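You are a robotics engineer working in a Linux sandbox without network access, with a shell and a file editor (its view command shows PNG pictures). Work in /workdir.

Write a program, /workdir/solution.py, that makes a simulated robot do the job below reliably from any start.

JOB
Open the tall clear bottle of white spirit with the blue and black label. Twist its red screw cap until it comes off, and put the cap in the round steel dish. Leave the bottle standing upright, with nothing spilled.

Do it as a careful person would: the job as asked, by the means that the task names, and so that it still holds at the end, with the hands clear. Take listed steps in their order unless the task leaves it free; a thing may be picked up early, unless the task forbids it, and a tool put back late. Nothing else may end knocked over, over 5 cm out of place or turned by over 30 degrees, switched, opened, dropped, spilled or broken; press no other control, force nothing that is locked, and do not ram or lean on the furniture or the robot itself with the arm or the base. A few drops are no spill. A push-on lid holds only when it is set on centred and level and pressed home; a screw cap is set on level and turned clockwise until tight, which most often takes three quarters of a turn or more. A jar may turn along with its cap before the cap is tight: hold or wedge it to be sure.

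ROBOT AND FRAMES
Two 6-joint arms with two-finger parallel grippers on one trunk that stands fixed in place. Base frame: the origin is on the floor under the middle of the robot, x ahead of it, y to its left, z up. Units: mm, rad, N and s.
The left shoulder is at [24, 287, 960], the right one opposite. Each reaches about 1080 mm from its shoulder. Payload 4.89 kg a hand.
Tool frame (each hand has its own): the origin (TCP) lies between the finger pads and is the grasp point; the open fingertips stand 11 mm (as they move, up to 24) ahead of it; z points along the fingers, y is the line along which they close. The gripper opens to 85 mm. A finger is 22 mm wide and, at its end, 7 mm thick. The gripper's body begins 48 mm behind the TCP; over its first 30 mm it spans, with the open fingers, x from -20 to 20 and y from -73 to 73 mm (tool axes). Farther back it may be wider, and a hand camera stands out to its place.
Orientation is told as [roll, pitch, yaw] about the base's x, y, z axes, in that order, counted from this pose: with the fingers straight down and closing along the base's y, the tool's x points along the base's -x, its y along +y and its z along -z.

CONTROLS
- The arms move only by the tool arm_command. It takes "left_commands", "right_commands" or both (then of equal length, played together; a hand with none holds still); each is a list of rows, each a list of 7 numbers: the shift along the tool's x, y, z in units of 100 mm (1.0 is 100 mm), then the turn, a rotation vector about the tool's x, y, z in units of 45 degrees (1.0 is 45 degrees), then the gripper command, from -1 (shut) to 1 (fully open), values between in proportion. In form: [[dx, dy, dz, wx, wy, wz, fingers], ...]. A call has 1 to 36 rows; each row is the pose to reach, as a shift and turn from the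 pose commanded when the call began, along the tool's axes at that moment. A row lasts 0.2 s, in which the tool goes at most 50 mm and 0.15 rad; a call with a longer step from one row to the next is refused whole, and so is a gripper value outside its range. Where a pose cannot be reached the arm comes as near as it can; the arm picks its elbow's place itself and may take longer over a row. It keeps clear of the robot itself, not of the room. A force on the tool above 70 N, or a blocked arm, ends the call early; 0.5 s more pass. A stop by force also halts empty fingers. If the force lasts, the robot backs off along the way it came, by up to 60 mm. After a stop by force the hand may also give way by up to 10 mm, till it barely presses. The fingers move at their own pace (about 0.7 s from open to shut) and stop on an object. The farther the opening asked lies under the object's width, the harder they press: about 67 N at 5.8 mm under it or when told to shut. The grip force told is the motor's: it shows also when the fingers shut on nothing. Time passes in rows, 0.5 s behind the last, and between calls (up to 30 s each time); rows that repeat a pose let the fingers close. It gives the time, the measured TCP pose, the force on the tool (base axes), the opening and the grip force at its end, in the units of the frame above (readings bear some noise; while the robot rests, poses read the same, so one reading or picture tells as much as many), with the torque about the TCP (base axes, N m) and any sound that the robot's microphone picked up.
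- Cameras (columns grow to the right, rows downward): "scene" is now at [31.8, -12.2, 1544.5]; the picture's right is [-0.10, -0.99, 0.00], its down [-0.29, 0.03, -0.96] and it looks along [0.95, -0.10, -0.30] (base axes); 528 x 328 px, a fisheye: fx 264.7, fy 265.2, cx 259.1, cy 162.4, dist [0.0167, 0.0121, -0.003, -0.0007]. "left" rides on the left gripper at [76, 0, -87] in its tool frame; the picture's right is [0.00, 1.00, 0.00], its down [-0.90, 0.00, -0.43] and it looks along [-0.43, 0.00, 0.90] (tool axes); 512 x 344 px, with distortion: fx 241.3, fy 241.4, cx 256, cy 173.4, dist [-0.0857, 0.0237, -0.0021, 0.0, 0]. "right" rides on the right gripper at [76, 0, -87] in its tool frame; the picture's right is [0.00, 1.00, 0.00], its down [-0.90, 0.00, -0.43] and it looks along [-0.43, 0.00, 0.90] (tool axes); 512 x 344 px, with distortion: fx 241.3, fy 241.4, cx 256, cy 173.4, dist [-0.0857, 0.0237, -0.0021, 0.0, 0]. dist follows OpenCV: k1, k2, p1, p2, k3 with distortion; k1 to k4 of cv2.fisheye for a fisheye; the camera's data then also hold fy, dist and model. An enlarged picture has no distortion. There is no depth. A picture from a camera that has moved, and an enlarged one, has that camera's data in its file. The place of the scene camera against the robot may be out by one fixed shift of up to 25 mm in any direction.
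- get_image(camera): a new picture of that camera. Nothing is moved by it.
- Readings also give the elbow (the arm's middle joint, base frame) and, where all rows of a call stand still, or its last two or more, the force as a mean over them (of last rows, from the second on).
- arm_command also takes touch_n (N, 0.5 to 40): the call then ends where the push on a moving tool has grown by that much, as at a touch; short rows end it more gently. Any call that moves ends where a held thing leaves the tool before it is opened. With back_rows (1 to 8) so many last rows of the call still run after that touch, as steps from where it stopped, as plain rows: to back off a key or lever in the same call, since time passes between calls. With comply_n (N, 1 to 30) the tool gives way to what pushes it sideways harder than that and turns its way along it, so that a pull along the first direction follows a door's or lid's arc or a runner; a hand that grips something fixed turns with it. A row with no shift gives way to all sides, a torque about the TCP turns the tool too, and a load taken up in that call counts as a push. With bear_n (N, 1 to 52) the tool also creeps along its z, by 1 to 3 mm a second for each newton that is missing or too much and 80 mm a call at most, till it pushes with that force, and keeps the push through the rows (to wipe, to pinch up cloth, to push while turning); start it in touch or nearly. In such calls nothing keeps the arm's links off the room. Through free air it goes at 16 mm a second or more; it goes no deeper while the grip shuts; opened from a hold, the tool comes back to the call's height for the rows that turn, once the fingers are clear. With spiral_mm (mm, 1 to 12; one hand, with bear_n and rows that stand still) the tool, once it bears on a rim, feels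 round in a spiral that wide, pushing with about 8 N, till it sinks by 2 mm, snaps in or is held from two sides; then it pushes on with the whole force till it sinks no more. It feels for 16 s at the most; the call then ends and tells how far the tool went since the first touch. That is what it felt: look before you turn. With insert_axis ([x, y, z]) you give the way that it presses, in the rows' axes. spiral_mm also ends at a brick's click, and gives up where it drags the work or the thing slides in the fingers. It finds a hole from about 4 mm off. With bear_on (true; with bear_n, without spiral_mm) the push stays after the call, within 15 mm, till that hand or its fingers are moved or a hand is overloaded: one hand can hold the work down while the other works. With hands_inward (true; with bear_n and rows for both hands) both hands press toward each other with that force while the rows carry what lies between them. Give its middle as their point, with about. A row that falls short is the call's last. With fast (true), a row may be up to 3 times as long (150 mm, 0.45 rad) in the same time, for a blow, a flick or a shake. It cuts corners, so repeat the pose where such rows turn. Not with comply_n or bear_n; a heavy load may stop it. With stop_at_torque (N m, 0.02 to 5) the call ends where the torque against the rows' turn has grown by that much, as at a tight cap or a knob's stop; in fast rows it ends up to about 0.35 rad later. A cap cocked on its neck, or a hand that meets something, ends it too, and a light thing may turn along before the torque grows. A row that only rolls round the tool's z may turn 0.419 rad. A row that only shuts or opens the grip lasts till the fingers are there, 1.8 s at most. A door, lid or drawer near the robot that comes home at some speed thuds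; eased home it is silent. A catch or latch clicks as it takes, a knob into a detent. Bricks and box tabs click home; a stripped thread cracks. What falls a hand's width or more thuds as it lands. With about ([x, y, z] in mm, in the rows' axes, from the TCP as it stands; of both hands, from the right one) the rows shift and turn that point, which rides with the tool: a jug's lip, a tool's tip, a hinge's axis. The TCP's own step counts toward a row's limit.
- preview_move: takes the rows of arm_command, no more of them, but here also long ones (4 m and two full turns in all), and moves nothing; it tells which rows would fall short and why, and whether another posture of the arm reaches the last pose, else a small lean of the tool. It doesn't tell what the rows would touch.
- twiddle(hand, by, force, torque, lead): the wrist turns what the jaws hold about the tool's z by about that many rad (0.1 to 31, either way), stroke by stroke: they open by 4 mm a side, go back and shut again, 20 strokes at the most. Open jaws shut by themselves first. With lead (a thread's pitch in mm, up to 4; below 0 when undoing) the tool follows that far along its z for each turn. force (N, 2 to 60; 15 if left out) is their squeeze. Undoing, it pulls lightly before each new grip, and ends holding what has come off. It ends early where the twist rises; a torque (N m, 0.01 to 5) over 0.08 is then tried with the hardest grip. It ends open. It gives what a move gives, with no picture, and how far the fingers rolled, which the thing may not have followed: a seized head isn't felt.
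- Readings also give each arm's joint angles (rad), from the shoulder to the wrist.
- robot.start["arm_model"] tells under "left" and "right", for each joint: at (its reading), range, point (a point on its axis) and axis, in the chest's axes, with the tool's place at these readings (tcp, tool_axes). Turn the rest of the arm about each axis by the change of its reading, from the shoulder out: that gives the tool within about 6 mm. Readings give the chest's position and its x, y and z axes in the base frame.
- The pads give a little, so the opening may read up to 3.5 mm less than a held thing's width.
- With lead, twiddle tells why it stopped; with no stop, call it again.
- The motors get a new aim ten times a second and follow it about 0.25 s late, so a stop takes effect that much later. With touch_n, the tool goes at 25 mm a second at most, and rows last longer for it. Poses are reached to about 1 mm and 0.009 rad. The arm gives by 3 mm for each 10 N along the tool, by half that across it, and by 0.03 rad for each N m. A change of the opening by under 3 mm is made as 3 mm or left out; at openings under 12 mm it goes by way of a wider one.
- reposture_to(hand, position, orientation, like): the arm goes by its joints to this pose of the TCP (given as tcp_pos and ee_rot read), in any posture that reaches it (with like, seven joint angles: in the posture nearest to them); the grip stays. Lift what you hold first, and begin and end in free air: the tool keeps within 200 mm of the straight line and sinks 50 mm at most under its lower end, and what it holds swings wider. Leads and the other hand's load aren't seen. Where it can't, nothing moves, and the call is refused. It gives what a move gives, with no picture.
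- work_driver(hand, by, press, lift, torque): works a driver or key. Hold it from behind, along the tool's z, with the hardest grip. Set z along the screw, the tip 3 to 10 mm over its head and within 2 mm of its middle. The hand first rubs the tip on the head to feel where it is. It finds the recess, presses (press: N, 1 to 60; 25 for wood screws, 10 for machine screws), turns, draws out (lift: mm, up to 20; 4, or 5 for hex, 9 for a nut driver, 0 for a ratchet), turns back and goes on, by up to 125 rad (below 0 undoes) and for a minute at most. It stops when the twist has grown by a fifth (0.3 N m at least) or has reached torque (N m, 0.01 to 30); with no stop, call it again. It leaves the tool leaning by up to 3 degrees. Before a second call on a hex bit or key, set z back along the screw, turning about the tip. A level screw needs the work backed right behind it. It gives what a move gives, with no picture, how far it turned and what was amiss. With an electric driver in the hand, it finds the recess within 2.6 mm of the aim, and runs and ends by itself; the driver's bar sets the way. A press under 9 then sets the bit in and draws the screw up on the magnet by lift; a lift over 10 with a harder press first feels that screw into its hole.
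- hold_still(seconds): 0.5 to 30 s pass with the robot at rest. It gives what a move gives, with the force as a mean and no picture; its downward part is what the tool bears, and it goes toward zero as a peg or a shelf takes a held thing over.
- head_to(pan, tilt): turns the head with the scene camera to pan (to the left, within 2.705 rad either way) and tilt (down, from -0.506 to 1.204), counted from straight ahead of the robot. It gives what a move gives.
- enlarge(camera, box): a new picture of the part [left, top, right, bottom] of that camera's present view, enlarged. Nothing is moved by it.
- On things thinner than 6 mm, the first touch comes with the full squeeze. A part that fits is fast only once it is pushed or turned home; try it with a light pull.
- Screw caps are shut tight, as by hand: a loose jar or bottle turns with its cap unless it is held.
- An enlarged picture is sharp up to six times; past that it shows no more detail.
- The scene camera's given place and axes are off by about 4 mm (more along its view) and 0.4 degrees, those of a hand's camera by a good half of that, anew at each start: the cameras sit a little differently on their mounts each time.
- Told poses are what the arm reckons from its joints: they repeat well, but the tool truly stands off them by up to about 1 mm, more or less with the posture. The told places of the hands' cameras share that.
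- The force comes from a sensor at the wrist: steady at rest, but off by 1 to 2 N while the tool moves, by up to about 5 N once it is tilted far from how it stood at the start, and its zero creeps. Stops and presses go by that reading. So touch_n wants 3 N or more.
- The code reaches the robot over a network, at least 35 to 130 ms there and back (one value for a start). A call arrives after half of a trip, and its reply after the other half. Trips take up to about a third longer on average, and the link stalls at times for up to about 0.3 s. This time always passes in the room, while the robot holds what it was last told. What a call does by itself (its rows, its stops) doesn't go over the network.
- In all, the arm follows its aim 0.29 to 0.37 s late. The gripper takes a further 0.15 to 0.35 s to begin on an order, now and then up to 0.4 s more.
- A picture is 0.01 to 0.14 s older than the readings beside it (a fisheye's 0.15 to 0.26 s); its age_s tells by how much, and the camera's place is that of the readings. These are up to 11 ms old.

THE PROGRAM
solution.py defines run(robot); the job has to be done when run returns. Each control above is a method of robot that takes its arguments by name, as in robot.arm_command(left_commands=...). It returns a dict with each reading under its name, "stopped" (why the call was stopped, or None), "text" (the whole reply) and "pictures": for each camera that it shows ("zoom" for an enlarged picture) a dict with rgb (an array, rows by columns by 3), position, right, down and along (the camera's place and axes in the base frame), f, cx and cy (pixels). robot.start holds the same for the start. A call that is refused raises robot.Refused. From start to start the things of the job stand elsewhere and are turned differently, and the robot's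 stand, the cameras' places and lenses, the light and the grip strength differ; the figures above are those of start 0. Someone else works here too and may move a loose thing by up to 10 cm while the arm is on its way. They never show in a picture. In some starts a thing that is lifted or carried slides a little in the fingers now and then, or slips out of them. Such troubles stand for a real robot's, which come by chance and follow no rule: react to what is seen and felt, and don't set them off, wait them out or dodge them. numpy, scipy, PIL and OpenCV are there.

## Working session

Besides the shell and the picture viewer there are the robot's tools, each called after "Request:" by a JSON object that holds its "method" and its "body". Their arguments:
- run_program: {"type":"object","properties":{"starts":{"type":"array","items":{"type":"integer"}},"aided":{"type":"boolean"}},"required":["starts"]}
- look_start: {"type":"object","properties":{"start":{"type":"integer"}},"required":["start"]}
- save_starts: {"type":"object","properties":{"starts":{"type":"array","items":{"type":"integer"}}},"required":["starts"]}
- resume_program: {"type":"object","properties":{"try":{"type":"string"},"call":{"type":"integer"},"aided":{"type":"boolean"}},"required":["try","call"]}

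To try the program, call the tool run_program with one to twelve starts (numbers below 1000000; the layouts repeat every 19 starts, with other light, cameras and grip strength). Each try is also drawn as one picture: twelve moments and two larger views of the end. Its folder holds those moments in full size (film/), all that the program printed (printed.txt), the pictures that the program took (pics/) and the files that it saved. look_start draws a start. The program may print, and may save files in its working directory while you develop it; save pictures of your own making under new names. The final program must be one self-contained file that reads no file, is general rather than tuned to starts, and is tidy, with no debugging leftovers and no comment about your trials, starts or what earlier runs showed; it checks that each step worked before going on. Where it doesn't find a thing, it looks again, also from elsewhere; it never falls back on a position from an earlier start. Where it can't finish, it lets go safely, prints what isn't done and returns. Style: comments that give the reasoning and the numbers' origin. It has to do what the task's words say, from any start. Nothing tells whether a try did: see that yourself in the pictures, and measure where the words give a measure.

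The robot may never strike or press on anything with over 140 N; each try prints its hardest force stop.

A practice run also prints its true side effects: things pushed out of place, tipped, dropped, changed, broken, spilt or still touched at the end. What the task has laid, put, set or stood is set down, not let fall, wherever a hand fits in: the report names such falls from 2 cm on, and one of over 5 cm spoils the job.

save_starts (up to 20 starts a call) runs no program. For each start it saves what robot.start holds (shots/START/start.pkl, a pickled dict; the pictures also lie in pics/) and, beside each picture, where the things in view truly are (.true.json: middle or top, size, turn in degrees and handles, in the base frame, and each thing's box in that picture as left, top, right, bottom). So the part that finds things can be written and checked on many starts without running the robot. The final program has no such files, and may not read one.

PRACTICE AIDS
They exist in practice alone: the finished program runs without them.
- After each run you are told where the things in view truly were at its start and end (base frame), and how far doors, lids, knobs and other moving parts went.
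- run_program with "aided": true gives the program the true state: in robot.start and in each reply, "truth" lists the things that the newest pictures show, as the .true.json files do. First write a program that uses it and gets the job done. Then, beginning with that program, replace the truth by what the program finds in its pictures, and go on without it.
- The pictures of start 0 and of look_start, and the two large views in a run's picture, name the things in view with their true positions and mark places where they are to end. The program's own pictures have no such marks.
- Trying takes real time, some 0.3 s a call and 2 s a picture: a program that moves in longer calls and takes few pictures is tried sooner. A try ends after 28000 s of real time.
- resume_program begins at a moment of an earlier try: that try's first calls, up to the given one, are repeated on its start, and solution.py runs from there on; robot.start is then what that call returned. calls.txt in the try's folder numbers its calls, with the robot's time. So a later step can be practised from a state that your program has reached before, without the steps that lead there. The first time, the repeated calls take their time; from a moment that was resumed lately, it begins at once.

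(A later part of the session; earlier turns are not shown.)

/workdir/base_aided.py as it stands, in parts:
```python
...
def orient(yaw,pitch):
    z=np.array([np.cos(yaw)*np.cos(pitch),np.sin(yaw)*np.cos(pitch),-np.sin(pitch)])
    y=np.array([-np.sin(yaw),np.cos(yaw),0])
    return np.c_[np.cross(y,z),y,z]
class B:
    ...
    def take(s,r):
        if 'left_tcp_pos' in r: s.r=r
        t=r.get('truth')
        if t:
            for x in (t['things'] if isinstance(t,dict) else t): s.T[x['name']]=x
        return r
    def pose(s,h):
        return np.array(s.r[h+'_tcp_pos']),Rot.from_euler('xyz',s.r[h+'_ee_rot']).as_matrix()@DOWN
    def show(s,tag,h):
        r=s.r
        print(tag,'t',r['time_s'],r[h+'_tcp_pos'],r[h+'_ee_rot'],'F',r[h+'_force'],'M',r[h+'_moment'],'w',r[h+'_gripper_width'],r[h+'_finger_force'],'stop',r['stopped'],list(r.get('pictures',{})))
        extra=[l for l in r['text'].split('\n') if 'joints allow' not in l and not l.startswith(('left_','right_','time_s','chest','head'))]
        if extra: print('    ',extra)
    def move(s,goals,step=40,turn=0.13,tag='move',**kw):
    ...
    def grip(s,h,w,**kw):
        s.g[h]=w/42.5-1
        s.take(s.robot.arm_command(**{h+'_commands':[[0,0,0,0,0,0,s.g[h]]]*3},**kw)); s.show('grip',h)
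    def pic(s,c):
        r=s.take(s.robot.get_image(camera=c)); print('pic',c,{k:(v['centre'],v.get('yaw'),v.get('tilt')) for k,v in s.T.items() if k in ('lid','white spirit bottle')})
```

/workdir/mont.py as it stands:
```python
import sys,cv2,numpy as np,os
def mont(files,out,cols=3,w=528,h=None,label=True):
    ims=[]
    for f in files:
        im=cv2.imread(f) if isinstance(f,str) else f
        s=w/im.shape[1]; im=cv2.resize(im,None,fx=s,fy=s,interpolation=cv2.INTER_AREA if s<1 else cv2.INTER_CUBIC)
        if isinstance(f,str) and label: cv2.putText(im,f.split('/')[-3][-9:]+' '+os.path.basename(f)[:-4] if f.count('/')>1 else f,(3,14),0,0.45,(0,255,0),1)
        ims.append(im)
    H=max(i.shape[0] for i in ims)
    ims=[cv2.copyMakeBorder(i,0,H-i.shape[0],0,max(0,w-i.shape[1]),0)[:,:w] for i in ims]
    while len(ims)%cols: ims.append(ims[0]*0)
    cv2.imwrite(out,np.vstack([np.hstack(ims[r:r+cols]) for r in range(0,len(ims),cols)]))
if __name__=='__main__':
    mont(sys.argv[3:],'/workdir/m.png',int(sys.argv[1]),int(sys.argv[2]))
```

Request:
{"method": "resume_program", "body": {"try": "004_start2", "call": 12, "aided": true}}

```text
start 2: the program ran to its end; ended at 73 s after 49 calls; force stops 0; side effects: spirit was pushed out of place; spirit is still touched; spirit/cap is still touched; picture: runs/005_start2/film.png
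truly, at the start (base frame, mm): white spirit bottle middle [920.0, 48.0, 921.0], turned 71.0 degrees; steel parts dish middle [865.0, -221.0, 821.0], turned 180.0 degrees
truly, at the end (base frame, mm): white spirit bottle middle [790.0, -30.0, 922.0], turned 82.0 degrees; steel parts dish middle [865.0, -221.0, 821.0], turned 180.0 degrees; lid middle [790.0, -31.0, 1038.0], turned -18.0 degrees; spare bar clamp pad middle [1013.0, 169.0, 813.0], slid to 0.0 (shut -3.0, open 28.0); sanding block middle [1025.0, -270.0, 815.0], turned -82.0 degrees; spare bar clamp jaw middle [1066.0, 197.0, 813.0], slid to 60.0 (shut 30.0, open 325.0); spare bar clamp middle [1053.0, 299.0, 813.0], turned -90.0 degrees; spare bar clamp screw handle middle [1013.0, 284.0, 813.0], turned to 0.0 degrees (shut -432.0, open 4032.0); bar clamp screw handle middle [1164.0, -179.0, 813.0], turned to 0.0 degrees (shut -432.0, open 4032.0)
truly, parts that move: spare bar clamp screw handle turns from -432 (shut) to 4032 (open) degrees: 0 at the start, 0 to 0 on the way, 0 at the end; spare bar clamp jaw slides from 30 (shut) to 325 (open) mm: 60 at the start, 60 to 60 on the way, 60 at the end; bar clamp screw handle turns from -432 (shut) to 4032 (open) degrees: 0 at the start, 0 to 0 on the way, 0 at the end; caliper slider slides from 0 (shut) to 150 (open) mm: 0 at the start, 0 to 0 on the way, 0 at the end; spare bar clamp pad slides from -3 (shut) to 28 (open) mm: 0 at the start, 0 to 0 on the way, 0 at the end; spare bar clamp clutch lever turns from 0 (shut) to 14 (open) degrees: -0 at the start, -0 to -0 on the way, -0 at the end
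 None []
       t 63.5 [786.4, -29.6, 928.2] [0.016, -1.229, -0.424] F [0.0, -3.6, -1.9] M [0.17, 0.0, 0.13] w 69.4 19.6 stop None []
pic right {'white spirit bottle': ([789.0, -31.0, 922.0], 82.0, 0), 'lid': ([790.0, -32.0, 1037.0], -137.0, 1)}
turn 16 t 64.8 [789.9, -30.5, 1048.4] [-0.007, 0.0, 1.325] F [-0.4, 2.2, 2.3] M [0.03, -0.3, -0.04] w 34.3 78.9 stop None []
       t 64.8 [786.5, -29.4, 928.2] [0.012, -1.229, -0.421] F [0.3, -3.1, -1.7] M [0.12, 0.04, 0.13] w 69.4 19.7 stop None []
turn 17 t 65.9 [789.9, -30.5, 1048.6] [-0.007, 0.0, 1.583] F [-0.4, 2.6, 2.3] M [-0.02, -0.25, -0.06] w 34.3 79.0 stop None []
       t 65.9 [786.7, -29.4, 928.2] [0.011, -1.228, -0.419] F [0.8, -3.2, -2.0] M [0.12, 0.02, 0.13] w 69.4 19.8 stop None []
turn 18 t 67.0 [789.9, -30.4, 1048.8] [-0.008, -0.002, 1.847] F [-1.2, 2.3, 2.7] M [0.01, -0.37, -0.03] w 34.3 78.9 stop None []
       t 67.0 [786.8, -29.3, 928.2] [0.007, -1.229, -0.415] F [1.2, -3.0, -2.2] M [0.08, 0.07, 0.12] w 69.4 19.6 stop None []
turn 19 t 68.2 [789.7, -30.0, 1048.9] [-0.011, 0.0, 2.105] F [-0.9, 2.1, 2.5] M [0.24, -0.24, -0.05] w 34.3 78.8 stop None []
       t 68.2 [786.9, -29.1, 928.1] [0.0, -1.231, -0.408] F [1.2, -2.5, -2.2] M [-0.03, 0.04, 0.16] w 69.4 19.8 stop None []
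pic right {'white spirit bottle': ([790.0, -31.0, 922.0], 82.0, 0), 'lid': ([790.0, -31.0, 1038.0], -77.0, 0)}
turn 20 t 69.4 [789.8, -30.0, 1049.1] [-0.009, -0.002, 2.367] F [-1.6, 1.6, 2.1] M [0.3, -0.24, -0.02] w 34.3 78.9 stop None []
       t 69.4 [786.9, -29.2, 928.1] [-0.004, -1.231, -0.403] F [1.3, -2.0, -2.2] M [-0.04, 0.07, 0.15] w 69.4 19.1 stop None []
turn 21 t 70.7 [789.4, -30.1, 1049.1] [-0.01, -0.002, 2.623] F [-1.7, 1.9, 2.3] M [0.3, -0.06, -0.05] w 34.3 78.3 stop None []
       t 70.7 [786.8, -29.2, 928.0] [-0.004, -1.231, -0.405] F [1.1, -2.0, -2.1] M [-0.04, 0.05, 0.16] w 69.4 19.0 stop None []
turn 22 t 71.9 [788.9, -30.6, 1049.2] [-0.012, -0.002, 2.887] F [-1.7, 1.8, 2.8] M [0.31, -0.04, -0.04] w 34.3 79.1 stop None []
       t 71.9 [786.5, -29.3, 928.0] [0.0, -1.232, -0.408] F [1.0, -1.4, -2.5] M [-0.06, -0.01, 0.15] w 69.4 19.3 stop None []
turn 23 t 73.0 [788.8, -30.9, 1049.6] [-0.013, -0.002, -3.138] F [-1.8, 1.4, 3.2] M [0.35, -0.03, -0.04] w 34.3 78.6 stop None []
       t 73.0 [786.5, -29.3, 928.0] [0.0, -1.232, -0.408] F [1.3, -0.6, -2.1] M [-0.05, -0.02, 0.15] w 69.4 19.2 stop None []
pic right {'white spirit bottle': ([790.0, -30.0, 922.0], 82.0, 0), 'lid': ([790.0, -31.0, 1038.0], -18.0, 0)}
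```

```bash
cd /workdir; head -60 runs/005_start2/printed.txt | cut -c1-190
```

```text
grip t 18.3 [916.1, 48.6, 924.9] [0.01, -1.227, -0.417] F [-1.7, 0.0, -0.2] M [0.01, -0.11, 0.07] w 79.2 0.1 stop None []
asked 79
grip t 19.6 [916.1, 48.6, 924.8] [0.01, -1.227, -0.417] F [-1.6, 0.1, -0.1] M [0.01, -0.09, 0.04] w 76.4 0.1 stop None []
asked 76
grip t 20.9 [916.1, 49.0, 925.1] [0.009, -1.229, -0.415] F [-1.5, 1.0, 0.8] M [0.04, -0.11, 0.14] w 74.1 5.0 stop None []
asked 73
grip t 23.3 [915.9, 49.2, 925.3] [0.005, -1.229, -0.412] F [-2.1, 0.0, 2.4] M [0.01, -0.22, 0.18] w 72.2 17.6 stop None []
asked 70
grip t 25.0 [915.7, 49.3, 925.4] [0.005, -1.231, -0.414] F [-1.8, 0.0, 2.9] M [0.04, -0.16, 0.06] w 70.6 34.5 stop None []
asked 67
grip t 26.7 [916.6, 49.3, 924.4] [0.003, -1.229, -0.412] F [-1.7, 0.0, 0.1] M [0.04, -0.08, 0.08] w 85.0 0.1 stop None []
grip t 29.1 [916.1, 49.3, 924.9] [0.003, -1.229, -0.414] F [-2.1, -0.4, 0.0] M [0.04, -0.18, 0.11] w 71.0 28.0 stop None []
move left [916.1  49.3 934.9] t 30.4 [916.6, 49.3, 934.5] [0.002, -1.225, -0.412] F [-1.5, -0.3, -7.0] M [0.08, -0.08, 0.09] w 71.0 27.5 stop None []
pic scene {'white spirit bottle': ([920.0, 48.0, 931.0], 72.0, 0), 'lid': ([921.0, 47.0, 1045.0], 72.0, 0)}
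move left [786.1 -28.7 934.9] t 33.5 [785.7, -29.3, 934.5] [0.002, -1.225, -0.412] F [-1.4, -0.3, -6.7] M [0.05, -0.05, 0.11] w 70.6 25.0 stop None []
pic scene {'white spirit bottle': ([788.0, -30.0, 929.0], 76.0, 0), 'lid': ([788.0, -30.0, 1043.0], 76.0, 0)}
move left [786.1 -28.7 918.9] t 35.5 [786.2, -29.2, 927.6] [0.004, -1.232, -0.414] F [-1.1, -1.3, -2.9] M [0.04, 0.05, 0.14] w 70.6 26.0 stop stopped in row 7 (left hand): the force on the t
     ["stopped in row 7 (left hand): the force on the tool changed by as much as was asked; the commanded pose now lies on the row's line, as far along as the tool got"]
pic scene {'white spirit bottle': ([789.0, -30.0, 922.0], 76.0, 0), 'lid': ([788.0, -30.0, 1036.0], 76.0, 0)}
move right [ 789.  -30. 1110.] t 39.3 [788.3, -29.1, 1110.5] [0.003, 0.0, -1.501] F [0.0, -0.1, 0.4] M [0.03, -0.01, -0.01] w 85.0 0.0 stop None []
pic right {'white spirit bottle': ([789.0, -30.0, 922.0], 76.0, 0), 'lid': ([789.0, -29.0, 1036.0], 76.0, 0)}
move right [ 789.  -30. 1047.] t 42.7 [789.3, -30.8, 1046.7] [-0.001, 0.0, -1.499] F [0.2, -0.1, 0.5] M [0.01, 0.02, 0.01] w 85.0 0.0 stop None []
pic right {'white spirit bottle': ([789.0, -30.0, 922.0], 76.0, 0), 'lid': ([789.0, -30.0, 1036.0], 76.0, 0)}
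grip t 44.9 [789.2, -31.0, 1046.6] [-0.001, 0.0, -1.499] F [-0.9, -0.5, 1.0] M [0.01, 0.03, 0.0] w 34.3 79.2 stop None []
turn 0 t 46.0 [789.4, -31.1, 1046.7] [-0.003, 0.002, -1.454] F [0.0, -0.6, 0.5] M [0.07, 0.07, -0.54] w 34.3 79.2 stop None []
       t 46.0 [786.2, -28.9, 927.8] [0.0, -1.236, -0.394] F [-1.3, -0.3, -4.9] M [-0.07, -0.12, 0.67] w 70.6 23.5 stop None []
turn 1 t 47.2 [789.4, -31.2, 1046.6] [-0.004, 0.002, -1.395] F [-0.3, -0.5, 0.4] M [0.03, 0.01, -0.47] w 34.3 78.9 stop None []
       t 47.2 [786.3, -29.2, 928.0] [-0.002, -1.236, -0.396] F [-0.8, -1.0, -3.5] M [-0.04, -0.06, 0.53] w 69.4 19.6 stop None []
turn 2 t 48.3 [789.6, -31.2, 1046.6] [-0.002, 0.002, -1.344] F [-0.2, 0.2, 0.0] M [0.02, -0.01, -0.77] w 34.3 78.6 stop None []
       t 48.3 [786.5, -28.9, 928.1] [0.0, -1.234, -0.386] F [-0.6, -1.1, -3.0] M [-0.04, -0.03, 0.92] w 69.4 19.7 stop None []
turn 3 t 49.4 [789.5, -31.2, 1046.7] [-0.001, 0.002, -1.288] F [-0.7, 0.1, 0.7] M [0.03, 0.01, -0.86] w 34.3 78.8 stop None []
       t 49.4 [786.3, -28.9, 928.1] [0.002, -1.234, -0.386] F [-0.7, -0.8, -3.0] M [-0.05, -0.09, 0.98] w 69.4 19.3 stop None []
pic right {'white spirit bottle': ([789.0, -30.0, 922.0], 84.0, 0), 'lid': ([789.0, -30.0, 1036.0], 88.0, 0)}
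turn 4 t 50.7 [788.9, -31.2, 1046.9] [-0.005, 0.003, -1.224] F [-1.6, 0.0, 1.0] M [0.07, -0.03, -0.75] w 34.3 78.7 stop None []
       t 50.7 [785.8, -28.9, 928.3] [0.004, -1.234, -0.389] F [-0.3, -1.6, -3.2] M [0.03, -0.18, 0.9] w 69.4 19.5 stop None []
turn 5 t 51.9 [789.3, -31.4, 1046.9] [-0.007, 0.005, -1.161] F [0.0, 0.1, 0.5] M [0.02, 0.08, -0.64] w 34.3 78.3 stop None []
       t 51.9 [785.8, -29.1, 928.3] [0.005, -1.234, -0.395] F [-1.4, -1.6, -2.1] M [-0.02, -0.09, 0.8] w 69.4 19.0 stop None []
turn 6 t 53.0 [789.1, -31.1, 1047.0] [-0.009, 0.002, -1.091] F [0.5, 0.1, 0.5] M [-0.03, 0.11, -0.5] w 34.3 78.8 stop None []
       t 53.0 [785.7, -29.0, 928.3] [0.003, -1.235, -0.398] F [-1.9, -1.3, -2.6] M [-0.02, -0.17, 0.64] w 69.4 19.1 stop None []
turn 7 t 54.1 [789.6, -31.1, 1046.9] [-0.012, 0.003, -1.03] F [-0.5, -0.4, 0.1] M [-0.08, 0.16, -0.36] w 34.3 78.9 stop None []
       t 54.1 [786.0, -29.1, 928.3] [0.0, -1.234, -0.399] F [-0.5, -1.4, -2.4] M [-0.03, -0.09, 0.49] w 69.4 20.0 stop None []
pic right {'white spirit bottle': ([789.0, -30.0, 922.0], 83.0, 0), 'lid': ([789.0, -30.0, 1036.0], 103.0, 0)}
turn 8 t 55.4 [789.2, -31.0, 1047.2] [-0.009, 0.002, -0.758] F [-0.1, -0.7, 0.5] M [-0.26, 0.11, -0.06] w 34.3 78.8 stop None []
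       t 55.4 [785.7, -29.1, 928.4] [0.007, -1.236, -0.413] F [-1.7, -1.7, -1.7] M [-0.01, -0.07, 0.19] w 69.4 20.0 stop None []
turn 9 t 56.6 [789.3, -31.2, 1047.3] [-0.009, 0.004, -0.499] F [0.8, 0.0, 0.9] M [-0.25, 0.1, -0.05] w 34.3 78.3 stop None []
       t 56.6 [785.7, -29.3, 928.4] [0.013, -1.234, -0.421] F [-1.8, -2.1, -2.0] M [0.02, -0.11, 0.11] w 69.4 20.0 stop None []
turn 10 t 57.7 [789.3, -31.4, 1047.6] [-0.007, 0.003, -0.239] F [0.9, 0.5, 1.2] M [-0.25, -0.04, -0.02] w 34.3 78.4 stop None []
       t 57.7 [785.7, -29.4, 928.4] [0.015, -1.234, -0.422] F [-1.9, -2.3, -2.0] M [0.08, -0.09, 0.13] w 69.4 19.4 stop None []
turn 11 t 58.9 [789.2, -31.4, 1047.8] [-0.005, 0.002, 0.019] F [0.9, 1.0, 1.1] M [-0.25, -0.06, -0.02] w 34.3 79.1 stop None []
       t 58.9 [785.8, -29.5, 928.4] [0.019, -1.234, -0.427] F [-2.1, -2.8, -2.1] M [0.12, -0.12, 0.13] w 69.4 19.7 stop None []
pic right {'white spirit bottle': ([789.0, -31.0, 922.0], 82.0, 0), 'lid': ([788.0, -32.0, 1037.0], 163.0, 1)}
turn 12 t 60.1 [789.2, -31.4, 1048.1] [-0.004, 0.0, 0.283] F [0.7, 1.2, 1.1] M [-0.26, -0.07, -0.03] w 34.3 79.2 stop None []
       t 60.1 [785.9, -29.7, 928.4] [0.023, -1.232, -0.431] F [-1.7, -3.5, -1.9] M [0.16, -0.1, 0.13] w 69.8 20.0 stop None []
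turn 13 t 61.3 [789.8, -31.0, 1048.0] [-0.005, 0.0, 0.539] F [0.6, 1.2, 0.8] M [-0.2, -0.04, -0.04] w 34.3 78.9 stop None []
       t 61.3 [786.1, -29.5, 928.4] [0.017, -1.23, -0.426] F [-1.3, -3.0, -1.7] M [0.17, -0.04, 0.11] w 69.4 19.9 stop None []
turn 14 t 62.4 [790.1, -30.8, 1048.1] [-0.006, 0.002, 0.797] F [0.3, 1.3, 0.4] M [-0.28, -0.24, -0.03] w 34.3 78.7 stop None []
       t 62.4 [786.4, -29.5, 928.2] [0.016, -1.23, -0.424] F [-0.1, -3.2, -1.6] M [0.14, 0.04, 0.09] w 69.4 19.6 stop None []
turn 15 t 63.5 [790.0, -30.8, 1048.3] [-0.005, 0.0, 1.066] F [0.1, 2.3, 2.8] M [-0.21, -0.27, -0.04] w 34.3 78.4 stop None []
       t 63.5 [786.4, -29.6, 928.2] [0.016, -1.229, -0.424] F [0.0, -3.6, -1.9] M [0.17, 0.0, 0.13] w 69.4 19.6 stop None []
pic right {'white spirit bottle': ([789.0, -31.0, 922.0], 82.0, 0), 'lid': ([790.0, -32.0, 1037.0], -137.0, 1)}
```

```bash
cd /workdir; cp base_aided.py solution.py; cat >> solution.py <<'E'
def run(robot):
    b=B(robot); b.g['right']=-1
    b.take(robot.twiddle(hand='right',by=-9,force=30,torque=2.0,lead=-3)); b.show('twiddle','right'); b.pic('right')
    p,R=b.pose('right')
    b.move({'right':(p+[0,0,60],R)},step=10); b.pic('right')
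    r=robot.enlarge(camera='scene',box=[215,115,290,205])
    for w in (65,62,59,56,53,50,47,44):
        b.grip('left',w); print('asked',w)
        b.take(robot.hold_still(seconds=2)); b.show('  ','left')
        r=robot.enlarge(camera='scene',box=[215,115,290,205])
E
```

```text
(no output)
```

Request:
{"method": "resume_program", "body": {"try": "005_start2", "call": 61, "aided": true}}

```text
start 2: the program ran to its end; ended at 131 s after 29 calls; force stops 0; side effects: spirit broken; spirit was pushed out of place; spirit is still touched; spirit/cap is still touched; picture: runs/006_start2/film.png
truly, at the start (base frame, mm): white spirit bottle middle [920.0, 48.0, 921.0], turned 71.0 degrees; steel parts dish middle [865.0, -221.0, 821.0], turned 180.0 degrees
truly, at the end (base frame, mm): white spirit bottle middle [793.0, -32.0, 922.0], turned 82.0 degrees; steel parts dish middle [865.0, -221.0, 821.0], turned 180.0 degrees; lid middle [791.0, -32.0, 1105.0], turned 151.0 degrees; spare bar clamp pad middle [1013.0, 169.0, 813.0], slid to 0.0 (shut -3.0, open 28.0); sanding block middle [1025.0, -270.0, 815.0], turned -82.0 degrees; spare bar clamp jaw middle [1066.0, 197.0, 813.0], slid to 60.0 (shut 30.0, open 325.0); spare bar clamp middle [1053.0, 299.0, 813.0], turned -90.0 degrees; spare bar clamp screw handle middle [1013.0, 284.0, 813.0], turned to 0.0 degrees (shut -432.0, open 4032.0); bar clamp screw handle middle [1164.0, -179.0, 813.0], turned to 0.0 degrees (shut -432.0, open 4032.0)
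truly, parts that move: spare bar clamp pad slides from -3 (shut) to 28 (open) mm: 0 at the start, 0 to 0 on the way, 0 at the end; spare bar clamp jaw slides from 30 (shut) to 325 (open) mm: 60 at the start, 60 to 60 on the way, 60 at the end; spare bar clamp screw handle turns from -432 (shut) to 4032 (open) degrees: 0 at the start, 0 to 0 on the way, 0 at the end; bar clamp screw handle turns from -432 (shut) to 4032 (open) degrees: 0 at the start, 0 to 0 on the way, 0 at the end; caliper slider slides from 0 (shut) to 150 (open) mm: 0 at the start, 0 to 0 on the way, 0 at the end; bar clamp clutch lever turns from 0 (shut) to 14 (open) degrees: -0 at the start, -0 to -0 on the way, -0 at the end
off its thread and is still held']
pic right {'white spirit bottle': ([792.0, -32.0, 922.0], 81.0, 1), 'lid': ([792.0, -32.0, 1045.0], 151.0, 1)}
move right [ 790.7  -31.6 1116.1] t 92.5 [790.5, -32.0, 1116.1] [-0.009, 0.007, 2.965] F [0.3, 0.1, -0.1] M [-0.01, 0.04, -0.02] w 34.3 75.4 stop None []
pic right {'white spirit bottle': ([792.0, -32.0, 922.0], 81.0, 1), 'lid': ([791.0, -32.0, 1105.0], 151.0, 1)}
grip t 94.5 [785.6, -29.0, 939.0] [0.002, -1.229, -0.415] F [-1.5, -0.2, -5.9] M [0.02, -0.17, 0.12] w 67.9 30.7 stop None []
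asked 65
   t 97.1 [785.5, -29.0, 939.0] [0.002, -1.229, -0.415] F [-1.1, -0.3, -5.5] M [0.03, -0.14, 0.12] w 67.9 31.0 stop None []
grip t 99.4 [785.7, -29.1, 939.4] [0.002, -1.229, -0.414] F [-1.3, 0.1, -4.6] M [0.01, -0.11, 0.1] w 65.1 28.0 stop None []
asked 62
   t 102.0 [785.7, -29.1, 939.4] [0.002, -1.227, -0.414] F [-1.3, 0.1, -5.0] M [0.01, -0.13, 0.1] w 65.1 27.6 stop None []
grip t 104.5 [785.8, -29.5, 939.9] [0.021, -1.234, -0.429] F [-1.3, 1.8, -0.4] M [0.15, -0.14, 0.09] w 62.4 34.5 stop None []
     ['heard: crack']
asked 59
   t 107.1 [785.8, -29.5, 939.9] [0.019, -1.234, -0.429] F [-1.1, 1.9, -0.3] M [0.12, -0.15, 0.08] w 62.4 35.0 stop None []
grip t 109.0 [785.7, -29.3, 940.1] [0.016, -1.236, -0.424] F [-1.5, 0.4, 0.6] M [-0.03, -0.15, 0.13] w 60.1 43.8 stop None []
asked 56
   t 111.6 [785.7, -29.3, 940.1] [0.016, -1.236, -0.424] F [-1.5, 0.7, 0.6] M [-0.06, -0.13, 0.09] w 60.1 44.3 stop None []
grip t 113.7 [785.9, -29.2, 940.4] [0.01, -1.237, -0.426] F [-1.5, 0.7, -0.9] M [-0.04, -0.23, 0.07] w 56.9 36.3 stop None []
asked 53
   t 116.3 [786.0, -29.2, 940.4] [0.01, -1.236, -0.425] F [-1.4, 0.4, -1.0] M [-0.01, -0.17, 0.09] w 56.9 36.2 stop None []
grip t 118.7 [785.5, -28.7, 940.7] [0.007, -1.243, -0.421] F [-0.4, 0.6, 2.2] M [-0.07, -0.36, 0.09] w 54.2 43.4 stop None []
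asked 50
   t 121.4 [785.5, -28.7, 940.7] [0.007, -1.243, -0.421] F [-0.8, 0.5, 2.3] M [-0.05, -0.35, 0.13] w 54.2 42.9 stop None []
grip t 123.4 [785.4, -28.7, 940.9] [0.005, -1.243, -0.417] F [-0.9, 0.4, 2.7] M [-0.05, -0.38, 0.1] w 51.9 48.6 stop None []
asked 47
   t 126.0 [785.4, -28.7, 940.9] [0.005, -1.243, -0.416] F [-1.0, 0.5, 2.7] M [-0.05, -0.39, 0.11] w 51.9 48.1 stop None []
grip t 128.1 [785.5, -29.0, 941.2] [0.005, -1.239, -0.414] F [-1.5, 0.3, 3.0] M [-0.04, -0.32, 0.1] w 49.5 51.8 stop None []
asked 44
   t 130.7 [785.5, -29.0, 941.2] [0.004, -1.239, -0.414] F [-1.5, 0.1, 2.8] M [-0.06, -0.36, 0.13] w 49.5 51.0 stop None []
```

```bash
cd /workdir; head -8 runs/006_start2/printed.txt | cut -c1-220; python3 mont.py 4 400 $(ls runs/006_start2/pics/*.png | tail -n 11)
```

```text
twiddle t 90.5 [790.7, -31.6, 1056.1] [-0.007, 0.007, 2.965] F [0.1, 0.2, -0.1] M [0.0, 0.06, -0.03] w 34.3 75.3 stop it has come off its thread and is still held []
     ['fingers rolled: -2.967', 'strokes: 2', 'stopped: it has come off its thread and is still held']
pic right {'white spirit bottle': ([792.0, -32.0, 922.0], 81.0, 1), 'lid': ([792.0, -32.0, 1045.0], 151.0, 1)}
move right [ 790.7  -31.6 1116.1] t 92.5 [790.5, -32.0, 1116.1] [-0.009, 0.007, 2.965] F [0.3, 0.1, -0.1] M [-0.01, 0.04, -0.02] w 34.3 75.4 stop None []
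pic right {'white spirit bottle': ([792.0, -32.0, 922.0], 81.0, 1), 'lid': ([791.0, -32.0, 1105.0], 151.0, 1)}
grip t 94.5 [785.6, -29.0, 939.0] [0.002, -1.229, -0.415] F [-1.5, -0.2, -5.9] M [0.02, -0.17, 0.12] w 67.9 30.7 stop None []
asked 65
   t 97.1 [785.5, -29.0, 939.0] [0.002, -1.229, -0.415] F [-1.1, -0.3, -5.5] M [0.03, -0.14, 0.12] w 67.9 31.0 stop None []
```

View /workdir/m.png

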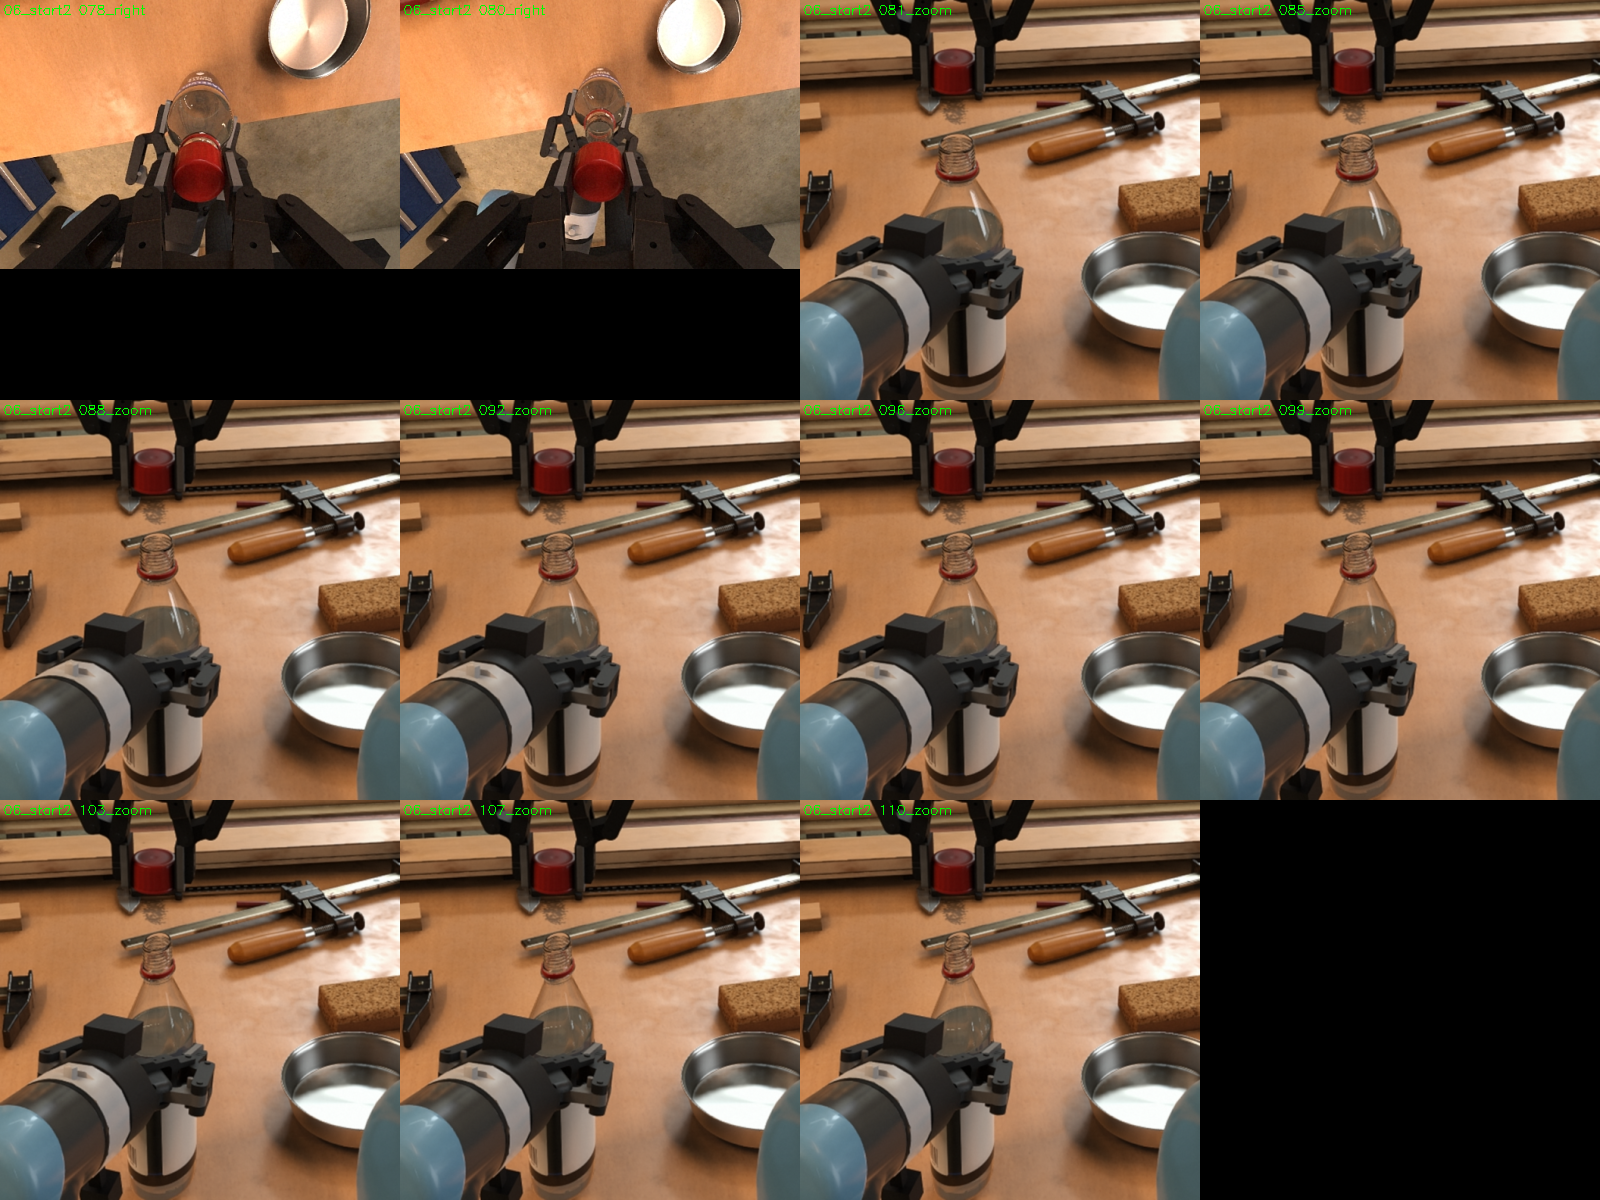

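```bash
cd /workdir; cp base_aided.py solution.py; cat >> solution.py <<'E'
def run(robot):
    b=B(robot); b.g['right']=-1
    b.show('start','left'); b.show('start','right')
    b.take(robot.hold_still(seconds=1)); b.show('hold','left'); b.pic('left')
    b.take(robot.twiddle(hand='right',by=-9,force=30,torque=2.0,lead=-3)); b.show('twiddle','right'); b.show('  ','left'); b.pic('right'); b.pic('left')
    p,R=b.pose('right')
    b.move({'right':(p+[0,0,60],R)},step=10); b.show('  ','left'); b.pic('right')
    b.grip('left',65); b.pic('scene'); b.pic('left')
E
```

```text
(no output)
```

Request:
{"method": "resume_program", "body": {"try": "005_start2", "call": 61, "aided": true}}

```text
start 2: the program ran to its end; ended at 97 s after 10 calls; force stops 0; side effects: spirit was pushed out of place; spirit is still touched; spirit/cap is still touched; picture: runs/007_start2/film.png
truly, at the start (base frame, mm): white spirit bottle middle [920.0, 48.0, 921.0], turned 71.0 degrees; steel parts dish middle [865.0, -221.0, 821.0], turned 180.0 degrees
truly, at the end (base frame, mm): white spirit bottle middle [792.0, -32.0, 922.0], turned 82.0 degrees; steel parts dish middle [865.0, -221.0, 821.0], turned 180.0 degrees; lid middle [791.0, -32.0, 1105.0], turned 154.0 degrees; sanding block middle [1025.0, -270.0, 815.0], turned -82.0 degrees; spare bar clamp jaw middle [1066.0, 197.0, 813.0], slid to 60.0 (shut 30.0, open 325.0); spare bar clamp middle [1053.0, 299.0, 813.0], turned -90.0 degrees; spare bar clamp screw handle middle [1013.0, 284.0, 813.0], turned to 0.0 degrees (shut -432.0, open 4032.0); bar clamp screw handle middle [1164.0, -179.0, 813.0], turned to 0.0 degrees (shut -432.0, open 4032.0)
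truly, parts that move: spare bar clamp jaw slides from 30 (shut) to 325 (open) mm: 60 at the start, 60 to 60 on the way, 60 at the end; spare bar clamp screw handle turns from -432 (shut) to 4032 (open) degrees: 0 at the start, 0 to 0 on the way, 0 at the end; bar clamp screw handle turns from -432 (shut) to 4032 (open) degrees: 0 at the start, 0 to 0 on the way, 0 at the end
start t 72.3 [785.2, -29.6, 938.7] [-0.031, -1.236, -0.393] F [-4.2, 0.4, -8.4] M [-0.22, 0.0, 0.13] w 69.8 18.4 stop None ['right']
     ['taken']
start t 72.3 [790.6, -31.0, 1050.1] [-0.003, 0.003, 3.142] F [2.5, -1.1, 3.6] M [0.2, -0.2, -0.03] w 34.7 75.0 stop None ['right']
     ['taken']
hold t 73.9 [785.1, -29.4, 938.7] [-0.033, -1.236, -0.391] F [-4.0, 1.0, -8.4] M [-0.23, 0.01, 0.08] w 69.8 18.9 stop None []
pic left {'white spirit bottle': ([791.0, -32.0, 922.0], 81.0, 1), 'lid': ([790.0, -31.0, 1039.0], -16.0, 1)}
twiddle t 92.2 [790.6, -31.4, 1056.8] [-0.009, 0.005, 2.963] F [-0.3, 0.2, 0.1] M [0.0, 0.04, -0.03] w 34.3 76.1 stop it has come off its thread and is still held []
     ['fingers rolled: -2.967', 'strokes: 2', 'stopped: it has come off its thread and is still held']
   t 92.2 [786.2, -29.7, 938.8] [0.0, -1.23, -0.422] F [-1.2, -0.7, -5.7] M [0.04, 0.04, 0.13] w 69.8 19.3 stop it has come off its thread and is still held []
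     ['fingers rolled: -2.967', 'strokes: 2', 'stopped: it has come off its thread and is still held']
pic right {'white spirit bottle': ([792.0, -32.0, 922.0], 81.0, 1), 'lid': ([792.0, -32.0, 1045.0], 154.0, 1)}
pic left {'white spirit bottle': ([792.0, -32.0, 922.0], 81.0, 1), 'lid': ([792.0, -32.0, 1045.0], 154.0, 1)}
move right [ 790.6  -31.4 1116.8] t 94.8 [790.0, -32.1, 1116.5] [-0.009, 0.005, 2.963] F [0.8, -0.2, 0.0] M [0.03, 0.11, -0.02] w 34.3 75.7 stop None []
   t 94.8 [786.4, -29.8, 938.8] [0.002, -1.229, -0.415] F [-1.7, 0.2, -5.2] M [0.1, -0.01, 0.09] w 69.8 18.6 stop None []
pic right {'white spirit bottle': ([792.0, -32.0, 922.0], 82.0, 1), 'lid': ([791.0, -32.0, 1105.0], 154.0, 1)}
grip t 96.6 [786.1, -29.9, 939.3] [0.009, -1.234, -0.421] F [-0.8, -0.5, -3.7] M [0.0, -0.15, 0.13] w 67.9 30.8 stop None []
pic scene {'white spirit bottle': ([792.0, -32.0, 922.0], 82.0, 1), 'lid': ([791.0, -32.0, 1105.0], 154.0, 1)}
pic left {'white spirit bottle': ([792.0, -32.0, 922.0], 82.0, 1), 'lid': ([791.0, -32.0, 1105.0], 154.0, 1)}
```

```bash
cd /workdir; sed -n 12,36p runs/005_start2/calls.txt | tr '\n' ';'; echo; sed -n 12,36p runs/007_start2/calls.txt | tr '\n' ';'; cp base_aided.py solution.py; cat >> solution.py <<'E'
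def run(robot):
    b=B(robot); b.show('start','left'); b.pic('left')
E
```

```text
12 14.6 s get_image;13 15.7 s hold_still;14 18.3 s arm_command;15 19.6 s arm_command;16 20.9 s arm_command;17 23.3 s arm_command;18 25.0 s arm_command;19 26.7 s arm_command;20 29.1 s arm_command;21 30.4 s arm_command;22 30.5 s get_image;23 33.5 s arm_command;24 33.6 s get_image;25 35.5 s arm_command;26 35.7 s get_image;27 39.3 s arm_command;28 39.4 s get_image;29 42.7 s arm_command;30 42.8 s get_image;31 44.9 s arm_command;32 46.0 s arm_command;33 47.2 s arm_command;34 48.3 s arm_command;35 49.4 s arm_command;36 49.6 s get_image;
12 14.6 s get_image;13 15.7 s hold_still;14 18.3 s arm_command;15 19.6 s arm_command;16 20.9 s arm_command;17 23.3 s arm_command;18 25.0 s arm_command;19 26.7 s arm_command;20 29.1 s arm_command;21 30.4 s arm_command;22 30.5 s get_image;23 33.5 s arm_command;24 33.6 s get_image;25 35.5 s arm_command;26 35.7 s get_image;27 39.3 s arm_command;28 39.4 s get_image;29 42.7 s arm_command;30 42.8 s get_image;31 44.9 s arm_command;32 46.0 s arm_command;33 47.2 s arm_command;34 48.3 s arm_command;35 49.4 s arm_command;36 49.6 s get_image;
```

Request:
{"method": "resume_program", "body": {"try": "005_start2", "call": 25, "aided": true}}

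```text
start 2: the program ran to its end; ended at 36 s after 1 calls; force stops 0; side effects: spirit was pushed out of place; spirit is still touched; picture: runs/008_start2/film.png
truly, at the start (base frame, mm): white spirit bottle middle [920.0, 48.0, 921.0], turned 71.0 degrees; steel parts dish middle [865.0, -221.0, 821.0], turned 180.0 degrees
truly, at the end (base frame, mm): white spirit bottle middle [790.0, -30.0, 922.0], turned 72.0 degrees; steel parts dish middle [865.0, -221.0, 821.0], turned 180.0 degrees; lid middle [790.0, -30.0, 1036.0], turned 72.0 degrees; sanding block middle [1025.0, -270.0, 815.0], turned -82.0 degrees; spare bar clamp jaw middle [1066.0, 197.0, 813.0], slid to 60.0 (shut 30.0, open 325.0); spare bar clamp middle [1053.0, 299.0, 813.0], turned -90.0 degrees; spare bar clamp screw handle middle [1013.0, 284.0, 813.0], turned to 0.0 degrees (shut -432.0, open 4032.0); bar clamp screw handle middle [1164.0, -179.0, 813.0], turned to 0.0 degrees (shut -432.0, open 4032.0)
truly, parts that move: spare bar clamp pad slides from -3 (shut) to 28 (open) mm: 0 at the start, 0 to 0 on the way, 0 at the end; spare bar clamp jaw slides from 30 (shut) to 325 (open) mm: 60 at the start, 60 to 60 on the way, 60 at the end; spare bar clamp screw handle turns from -432 (shut) to 4032 (open) degrees: 0 at the start, 0 to 0 on the way, 0 at the end; bar clamp screw handle turns from -432 (shut) to 4032 (open) degrees: 0 at the start, 0 to 0 on the way, 0 at the end; caliper slider slides from 0 (shut) to 150 (open) mm: 0 at the start, 0 to 0 on the way, 0 at the end; bar clamp clutch lever turns from 0 (shut) to 14 (open) degrees: -0 at the start, -0 to -0 on the way, -0 at the end
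start t 35.9 [786.3, -28.9, 924.8] [0.005, -1.232, -0.415] F [-0.9, -1.0, -3.6] M [0.01, -0.08, 0.15] w 71.0 27.0 stop stopped in row 8 (left hand): the force on the tool changed by as much as was asked; the commanded pose now lies on the row's line, as far along as the tool got []
     ["stopped in row 8 (left hand): the force on the tool changed by as much as was asked; the commanded pose now lies on the row's line, as far along as the tool got"]
pic left {'white spirit bottle': ([790.0, -30.0, 922.0], 72.0, 0), 'lid': ([790.0, -30.0, 1036.0], 72.0, 0)}
```

```bash
cd /workdir; cp base_aided.py solution.py; cat >> solution.py <<'E'
def run(robot):
    b=B(robot); b.take(robot.hold_still(seconds=0.5))
    c=np.array([920,48,925.]); yaw=np.arctan2(c[1]-420,c[0]-60); u=np.array([np.cos(yaw),np.sin(yaw),0]); R=orient(yaw,np.radians(20))
    for d in (0,4,7,10,13,16):
        b.move({'left':(c+d*u,R)},step=1,tag='d=%d'%d); b.pic('left')
    b.move({'left':(c,R)},step=2); b.pic('left')
    b.grip('left',66)
    b.move({'left':(c+[0,0,8],R)},step=3)
    R2=orient(yaw+0.7,np.radians(20))
    b.move({'left':(c+[0,0,8],R2)},turn=0.05); b.pic('left')
    b.move({'left':(c+[0,0,-5],R2)},step=1,touch_n=5)
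    b.grip('left',85)
    b.move({'left':(c-150*np.array([np.cos(yaw+.7),np.sin(yaw+.7),0]),R2)},step=15); b.pic('left')
E
```

```text
(no output)
```

Request:
{"method": "resume_program", "body": {"try": "004_start2", "call": 12, "aided": true}}

```text
start 2: the program ran to its end; ended at 45 s after 23 calls; force stops 0; side effects: none; picture: runs/009_start2/film.png
truly, at the start (base frame, mm): white spirit bottle middle [920.0, 48.0, 921.0], turned 71.0 degrees; steel parts dish middle [865.0, -221.0, 821.0], turned 180.0 degrees
truly, at the end (base frame, mm): white spirit bottle middle [919.0, 48.0, 921.0], turned 113.0 degrees; steel parts dish middle [865.0, -221.0, 821.0], turned 180.0 degrees; lid middle [919.0, 48.0, 1035.0], turned 112.0 degrees; spare bar clamp pad middle [1013.0, 169.0, 813.0], slid to 0.0 (shut -3.0, open 28.0); spare bar clamp jaw middle [1066.0, 197.0, 813.0], slid to 60.0 (shut 30.0, open 325.0); spare bar clamp clutch lever middle [1057.0, 213.0, 813.0], turned to -0.0 degrees (shut 0.0, open 14.0); spare bar clamp middle [1053.0, 299.0, 813.0], turned -90.0 degrees; spare bar clamp screw handle middle [1013.0, 284.0, 813.0], turned to 0.0 degrees (shut -432.0, open 4032.0); sanding block middle [1025.0, -270.0, 815.0], turned -82.0 degrees; bar clamp screw handle middle [1164.0, -179.0, 813.0], turned to 0.0 degrees (shut -432.0, open 4032.0)
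truly, parts that move: spare bar clamp pad slides from -3 (shut) to 28 (open) mm: 0 at the start, 0 to 0 on the way, 0 at the end; spare bar clamp jaw slides from 30 (shut) to 325 (open) mm: 60 at the start, 60 to 60 on the way, 60 at the end; spare bar clamp screw handle turns from -432 (shut) to 4032 (open) degrees: 0 at the start, 0 to 0 on the way, 0 at the end; bar clamp screw handle turns from -432 (shut) to 4032 (open) degrees: 0 at the start, 0 to 0 on the way, 0 at the end; caliper slider slides from 0 (shut) to 150 (open) mm: 0 at the start, 0 to 0 on the way, 0 at the end; bar clamp clutch lever turns from 0 (shut) to 14 (open) degrees: -0 at the start, -0 to -0 on the way, -0 at the end; bar clamp jaw slides from 30 (shut) to 325 (open) mm: 122.5 at the start, 122.5 to 122.5 on the way, 122.5 at the end; spare bar clamp clutch lever turns from 0 (shut) to 14 (open) degrees: -0 at the start, -0 to -0 on the way, -0 at the end
stop None []
pic left {'white spirit bottle': ([922.0, 48.0, 922.0], 71.0, 1), 'lid': ([924.0, 47.0, 1036.0], 71.0, 1)}
d=10 left [929.2  44.  925. ] t 23.2 [929.1, 43.4, 924.3] [0.011, -1.223, -0.417] F [-4.0, 0.8, 3.4] M [0.05, -0.02, 0.12] w 85.0 0.0 stop None []
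pic left {'white spirit bottle': ([925.0, 45.0, 923.0], 71.0, 2), 'lid': ([929.0, 43.0, 1036.0], 71.0, 2)}
d=13 left [931.9  42.8 925. ] t 24.7 [931.9, 43.6, 925.3] [0.009, -1.223, -0.415] F [-3.5, 0.3, 1.7] M [0.01, -0.09, 0.1] w 85.0 0.0 stop None []
pic left {'white spirit bottle': ([927.0, 45.0, 923.0], 71.0, 3), 'lid': ([933.0, 43.0, 1037.0], 71.0, 3)}
d=16 left [934.7  41.6 925. ] t 26.3 [934.8, 41.3, 924.7] [-0.022, -1.218, -0.394] F [-3.9, 0.6, 2.9] M [0.05, -0.03, 0.1] w 85.0 0.1 stop None []
pic left {'white spirit bottle': ([929.0, 44.0, 923.0], 71.0, 5), 'lid': ([938.0, 40.0, 1037.0], 71.0, 5)}
move left [920.  48. 925.] t 29.0 [921.2, 48.0, 924.5] [0.0, -1.218, -0.408] F [-1.1, -0.2, 0.1] M [0.06, -0.06, 0.08] w 85.0 0.1 stop None []
pic left {'white spirit bottle': ([920.0, 48.0, 921.0], 71.0, 0), 'lid': ([920.0, 48.0, 1035.0], 71.0, 0)}
grip t 31.6 [920.7, 47.8, 925.1] [0.002, -1.227, -0.412] F [-1.9, -0.6, 2.4] M [0.01, -0.24, 0.04] w 70.6 35.8 stop None []
move left [920.  48. 933.] t 33.1 [920.5, 47.8, 930.7] [-0.004, -1.22, -0.407] F [-1.9, -0.6, -7.3] M [0.04, -0.2, 0.15] w 69.8 36.1 stop None []
move left [920.  48. 933.] t 36.8 [919.3, 48.3, 935.2] [0.007, -1.22, 0.29] F [-0.6, 0.3, -6.0] M [-0.1, 0.04, -0.06] w 69.8 35.7 stop None []
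pic left {'white spirit bottle': ([919.0, 48.0, 932.0], 113.0, 0), 'lid': ([920.0, 49.0, 1046.0], 113.0, 0)}
move left [920.  48. 920.] t 40.4 [920.2, 47.7, 925.4] [0.005, -1.22, 0.291] F [-1.1, -0.1, -2.7] M [-0.11, 0.01, -0.01] w 69.8 36.0 stop stopped in row 14 (left hand): the force on the tool changed by as much as was asked; the commanded pose now lies on the row's line, as far along as the tool got []
     ["stopped in row 14 (left hand): the force on the tool changed by as much as was asked; the commanded pose now lies on the row's line, as far along as the tool got"]
grip t 42.1 [920.2, 48.6, 925.3] [0.005, -1.22, 0.291] F [-0.6, 0.2, 1.0] M [-0.1, 0.08, -0.03] w 84.6 0.0 stop None []
move left [776.3   4.9 925. ] t 45.2 [776.2, 4.6, 924.3] [0.002, -1.223, 0.29] F [-0.6, 0.4, 0.9] M [-0.1, 0.06, -0.06] w 84.6 0.1 stop None []
pic left {'white spirit bottle': ([919.0, 48.0, 921.0], 113.0, 0), 'lid': ([919.0, 48.0, 1035.0], 112.0, 0)}
```

```bash
cd /workdir; cut -c1-200 runs/009_start2/printed.txt | head -16
```

```text
d=0 left [920.  48. 925.] t 18.3 [920.0, 47.5, 925.0] [0.002, -1.218, -0.41] F [-1.7, -0.1, -0.5] M [0.01, -0.14, 0.09] w 85.0 0.1 stop None []
pic left {'white spirit bottle': ([920.0, 48.0, 921.0], 71.0, 0), 'lid': ([920.0, 48.0, 1035.0], 71.0, 0)}
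d=4 left [923.7  46.4 925. ] t 19.9 [923.1, 45.9, 924.9] [0.002, -1.218, -0.41] F [-2.7, 0.1, 0.8] M [0.04, -0.09, 0.09] w 85.0 0.0 stop None []
pic left {'white spirit bottle': ([920.0, 48.0, 921.0], 71.0, 0), 'lid': ([920.0, 48.0, 1035.0], 71.0, 0)}
d=7 left [926.4  45.2 925. ] t 21.6 [926.1, 45.8, 925.8] [-0.016, -1.228, -0.393] F [-4.2, 0.5, 2.8] M [0.05, -0.07, 0.09] w 85.0 0.1 stop None []
pic left {'white spirit bottle': ([922.0, 48.0, 922.0], 71.0, 1), 'lid': ([924.0, 47.0, 1036.0], 71.0, 1)}
d=10 left [929.2  44.  925. ] t 23.2 [929.1, 43.4, 924.3] [0.011, -1.223, -0.417] F [-4.0, 0.8, 3.4] M [0.05, -0.02, 0.12] w 85.0 0.0 stop None []
pic left {'white spirit bottle': ([925.0, 45.0, 923.0], 71.0, 2), 'lid': ([929.0, 43.0, 1036.0], 71.0, 2)}
d=13 left [931.9  42.8 925. ] t 24.7 [931.9, 43.6, 925.3] [0.009, -1.223, -0.415] F [-3.5, 0.3, 1.7] M [0.01, -0.09, 0.1] w 85.0 0.0 stop None []
pic left {'white spirit bottle': ([927.0, 45.0, 923.0], 71.0, 3), 'lid': ([933.0, 43.0, 1037.0], 71.0, 3)}
d=16 left [934.7  41.6 925. ] t 26.3 [934.8, 41.3, 924.7] [-0.022, -1.218, -0.394] F [-3.9, 0.6, 2.9] M [0.05, -0.03, 0.1] w 85.0 0.1 stop None []
pic left {'white spirit bottle': ([929.0, 44.0, 923.0], 71.0, 5), 'lid': ([938.0, 40.0, 1037.0], 71.0, 5)}
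move left [920.  48. 925.] t 29.0 [921.2, 48.0, 924.5] [0.0, -1.218, -0.408] F [-1.1, -0.2, 0.1] M [0.06, -0.06, 0.08] w 85.0 0.1 stop None []
pic left {'white spirit bottle': ([920.0, 48.0, 921.0], 71.0, 0), 'lid': ([920.0, 48.0, 1035.0], 71.0, 0)}
grip t 31.6 [920.7, 47.8, 925.1] [0.002, -1.227, -0.412] F [-1.9, -0.6, 2.4] M [0.01, -0.24, 0.04] w 70.6 35.8 stop None []
move left [920.  48. 933.] t 33.1 [920.5, 47.8, 930.7] [-0.004, -1.22, -0.407] F [-1.9, -0.6, -7.3] M [0.04, -0.2, 0.15] w 69.8 36.1 stop None []
```

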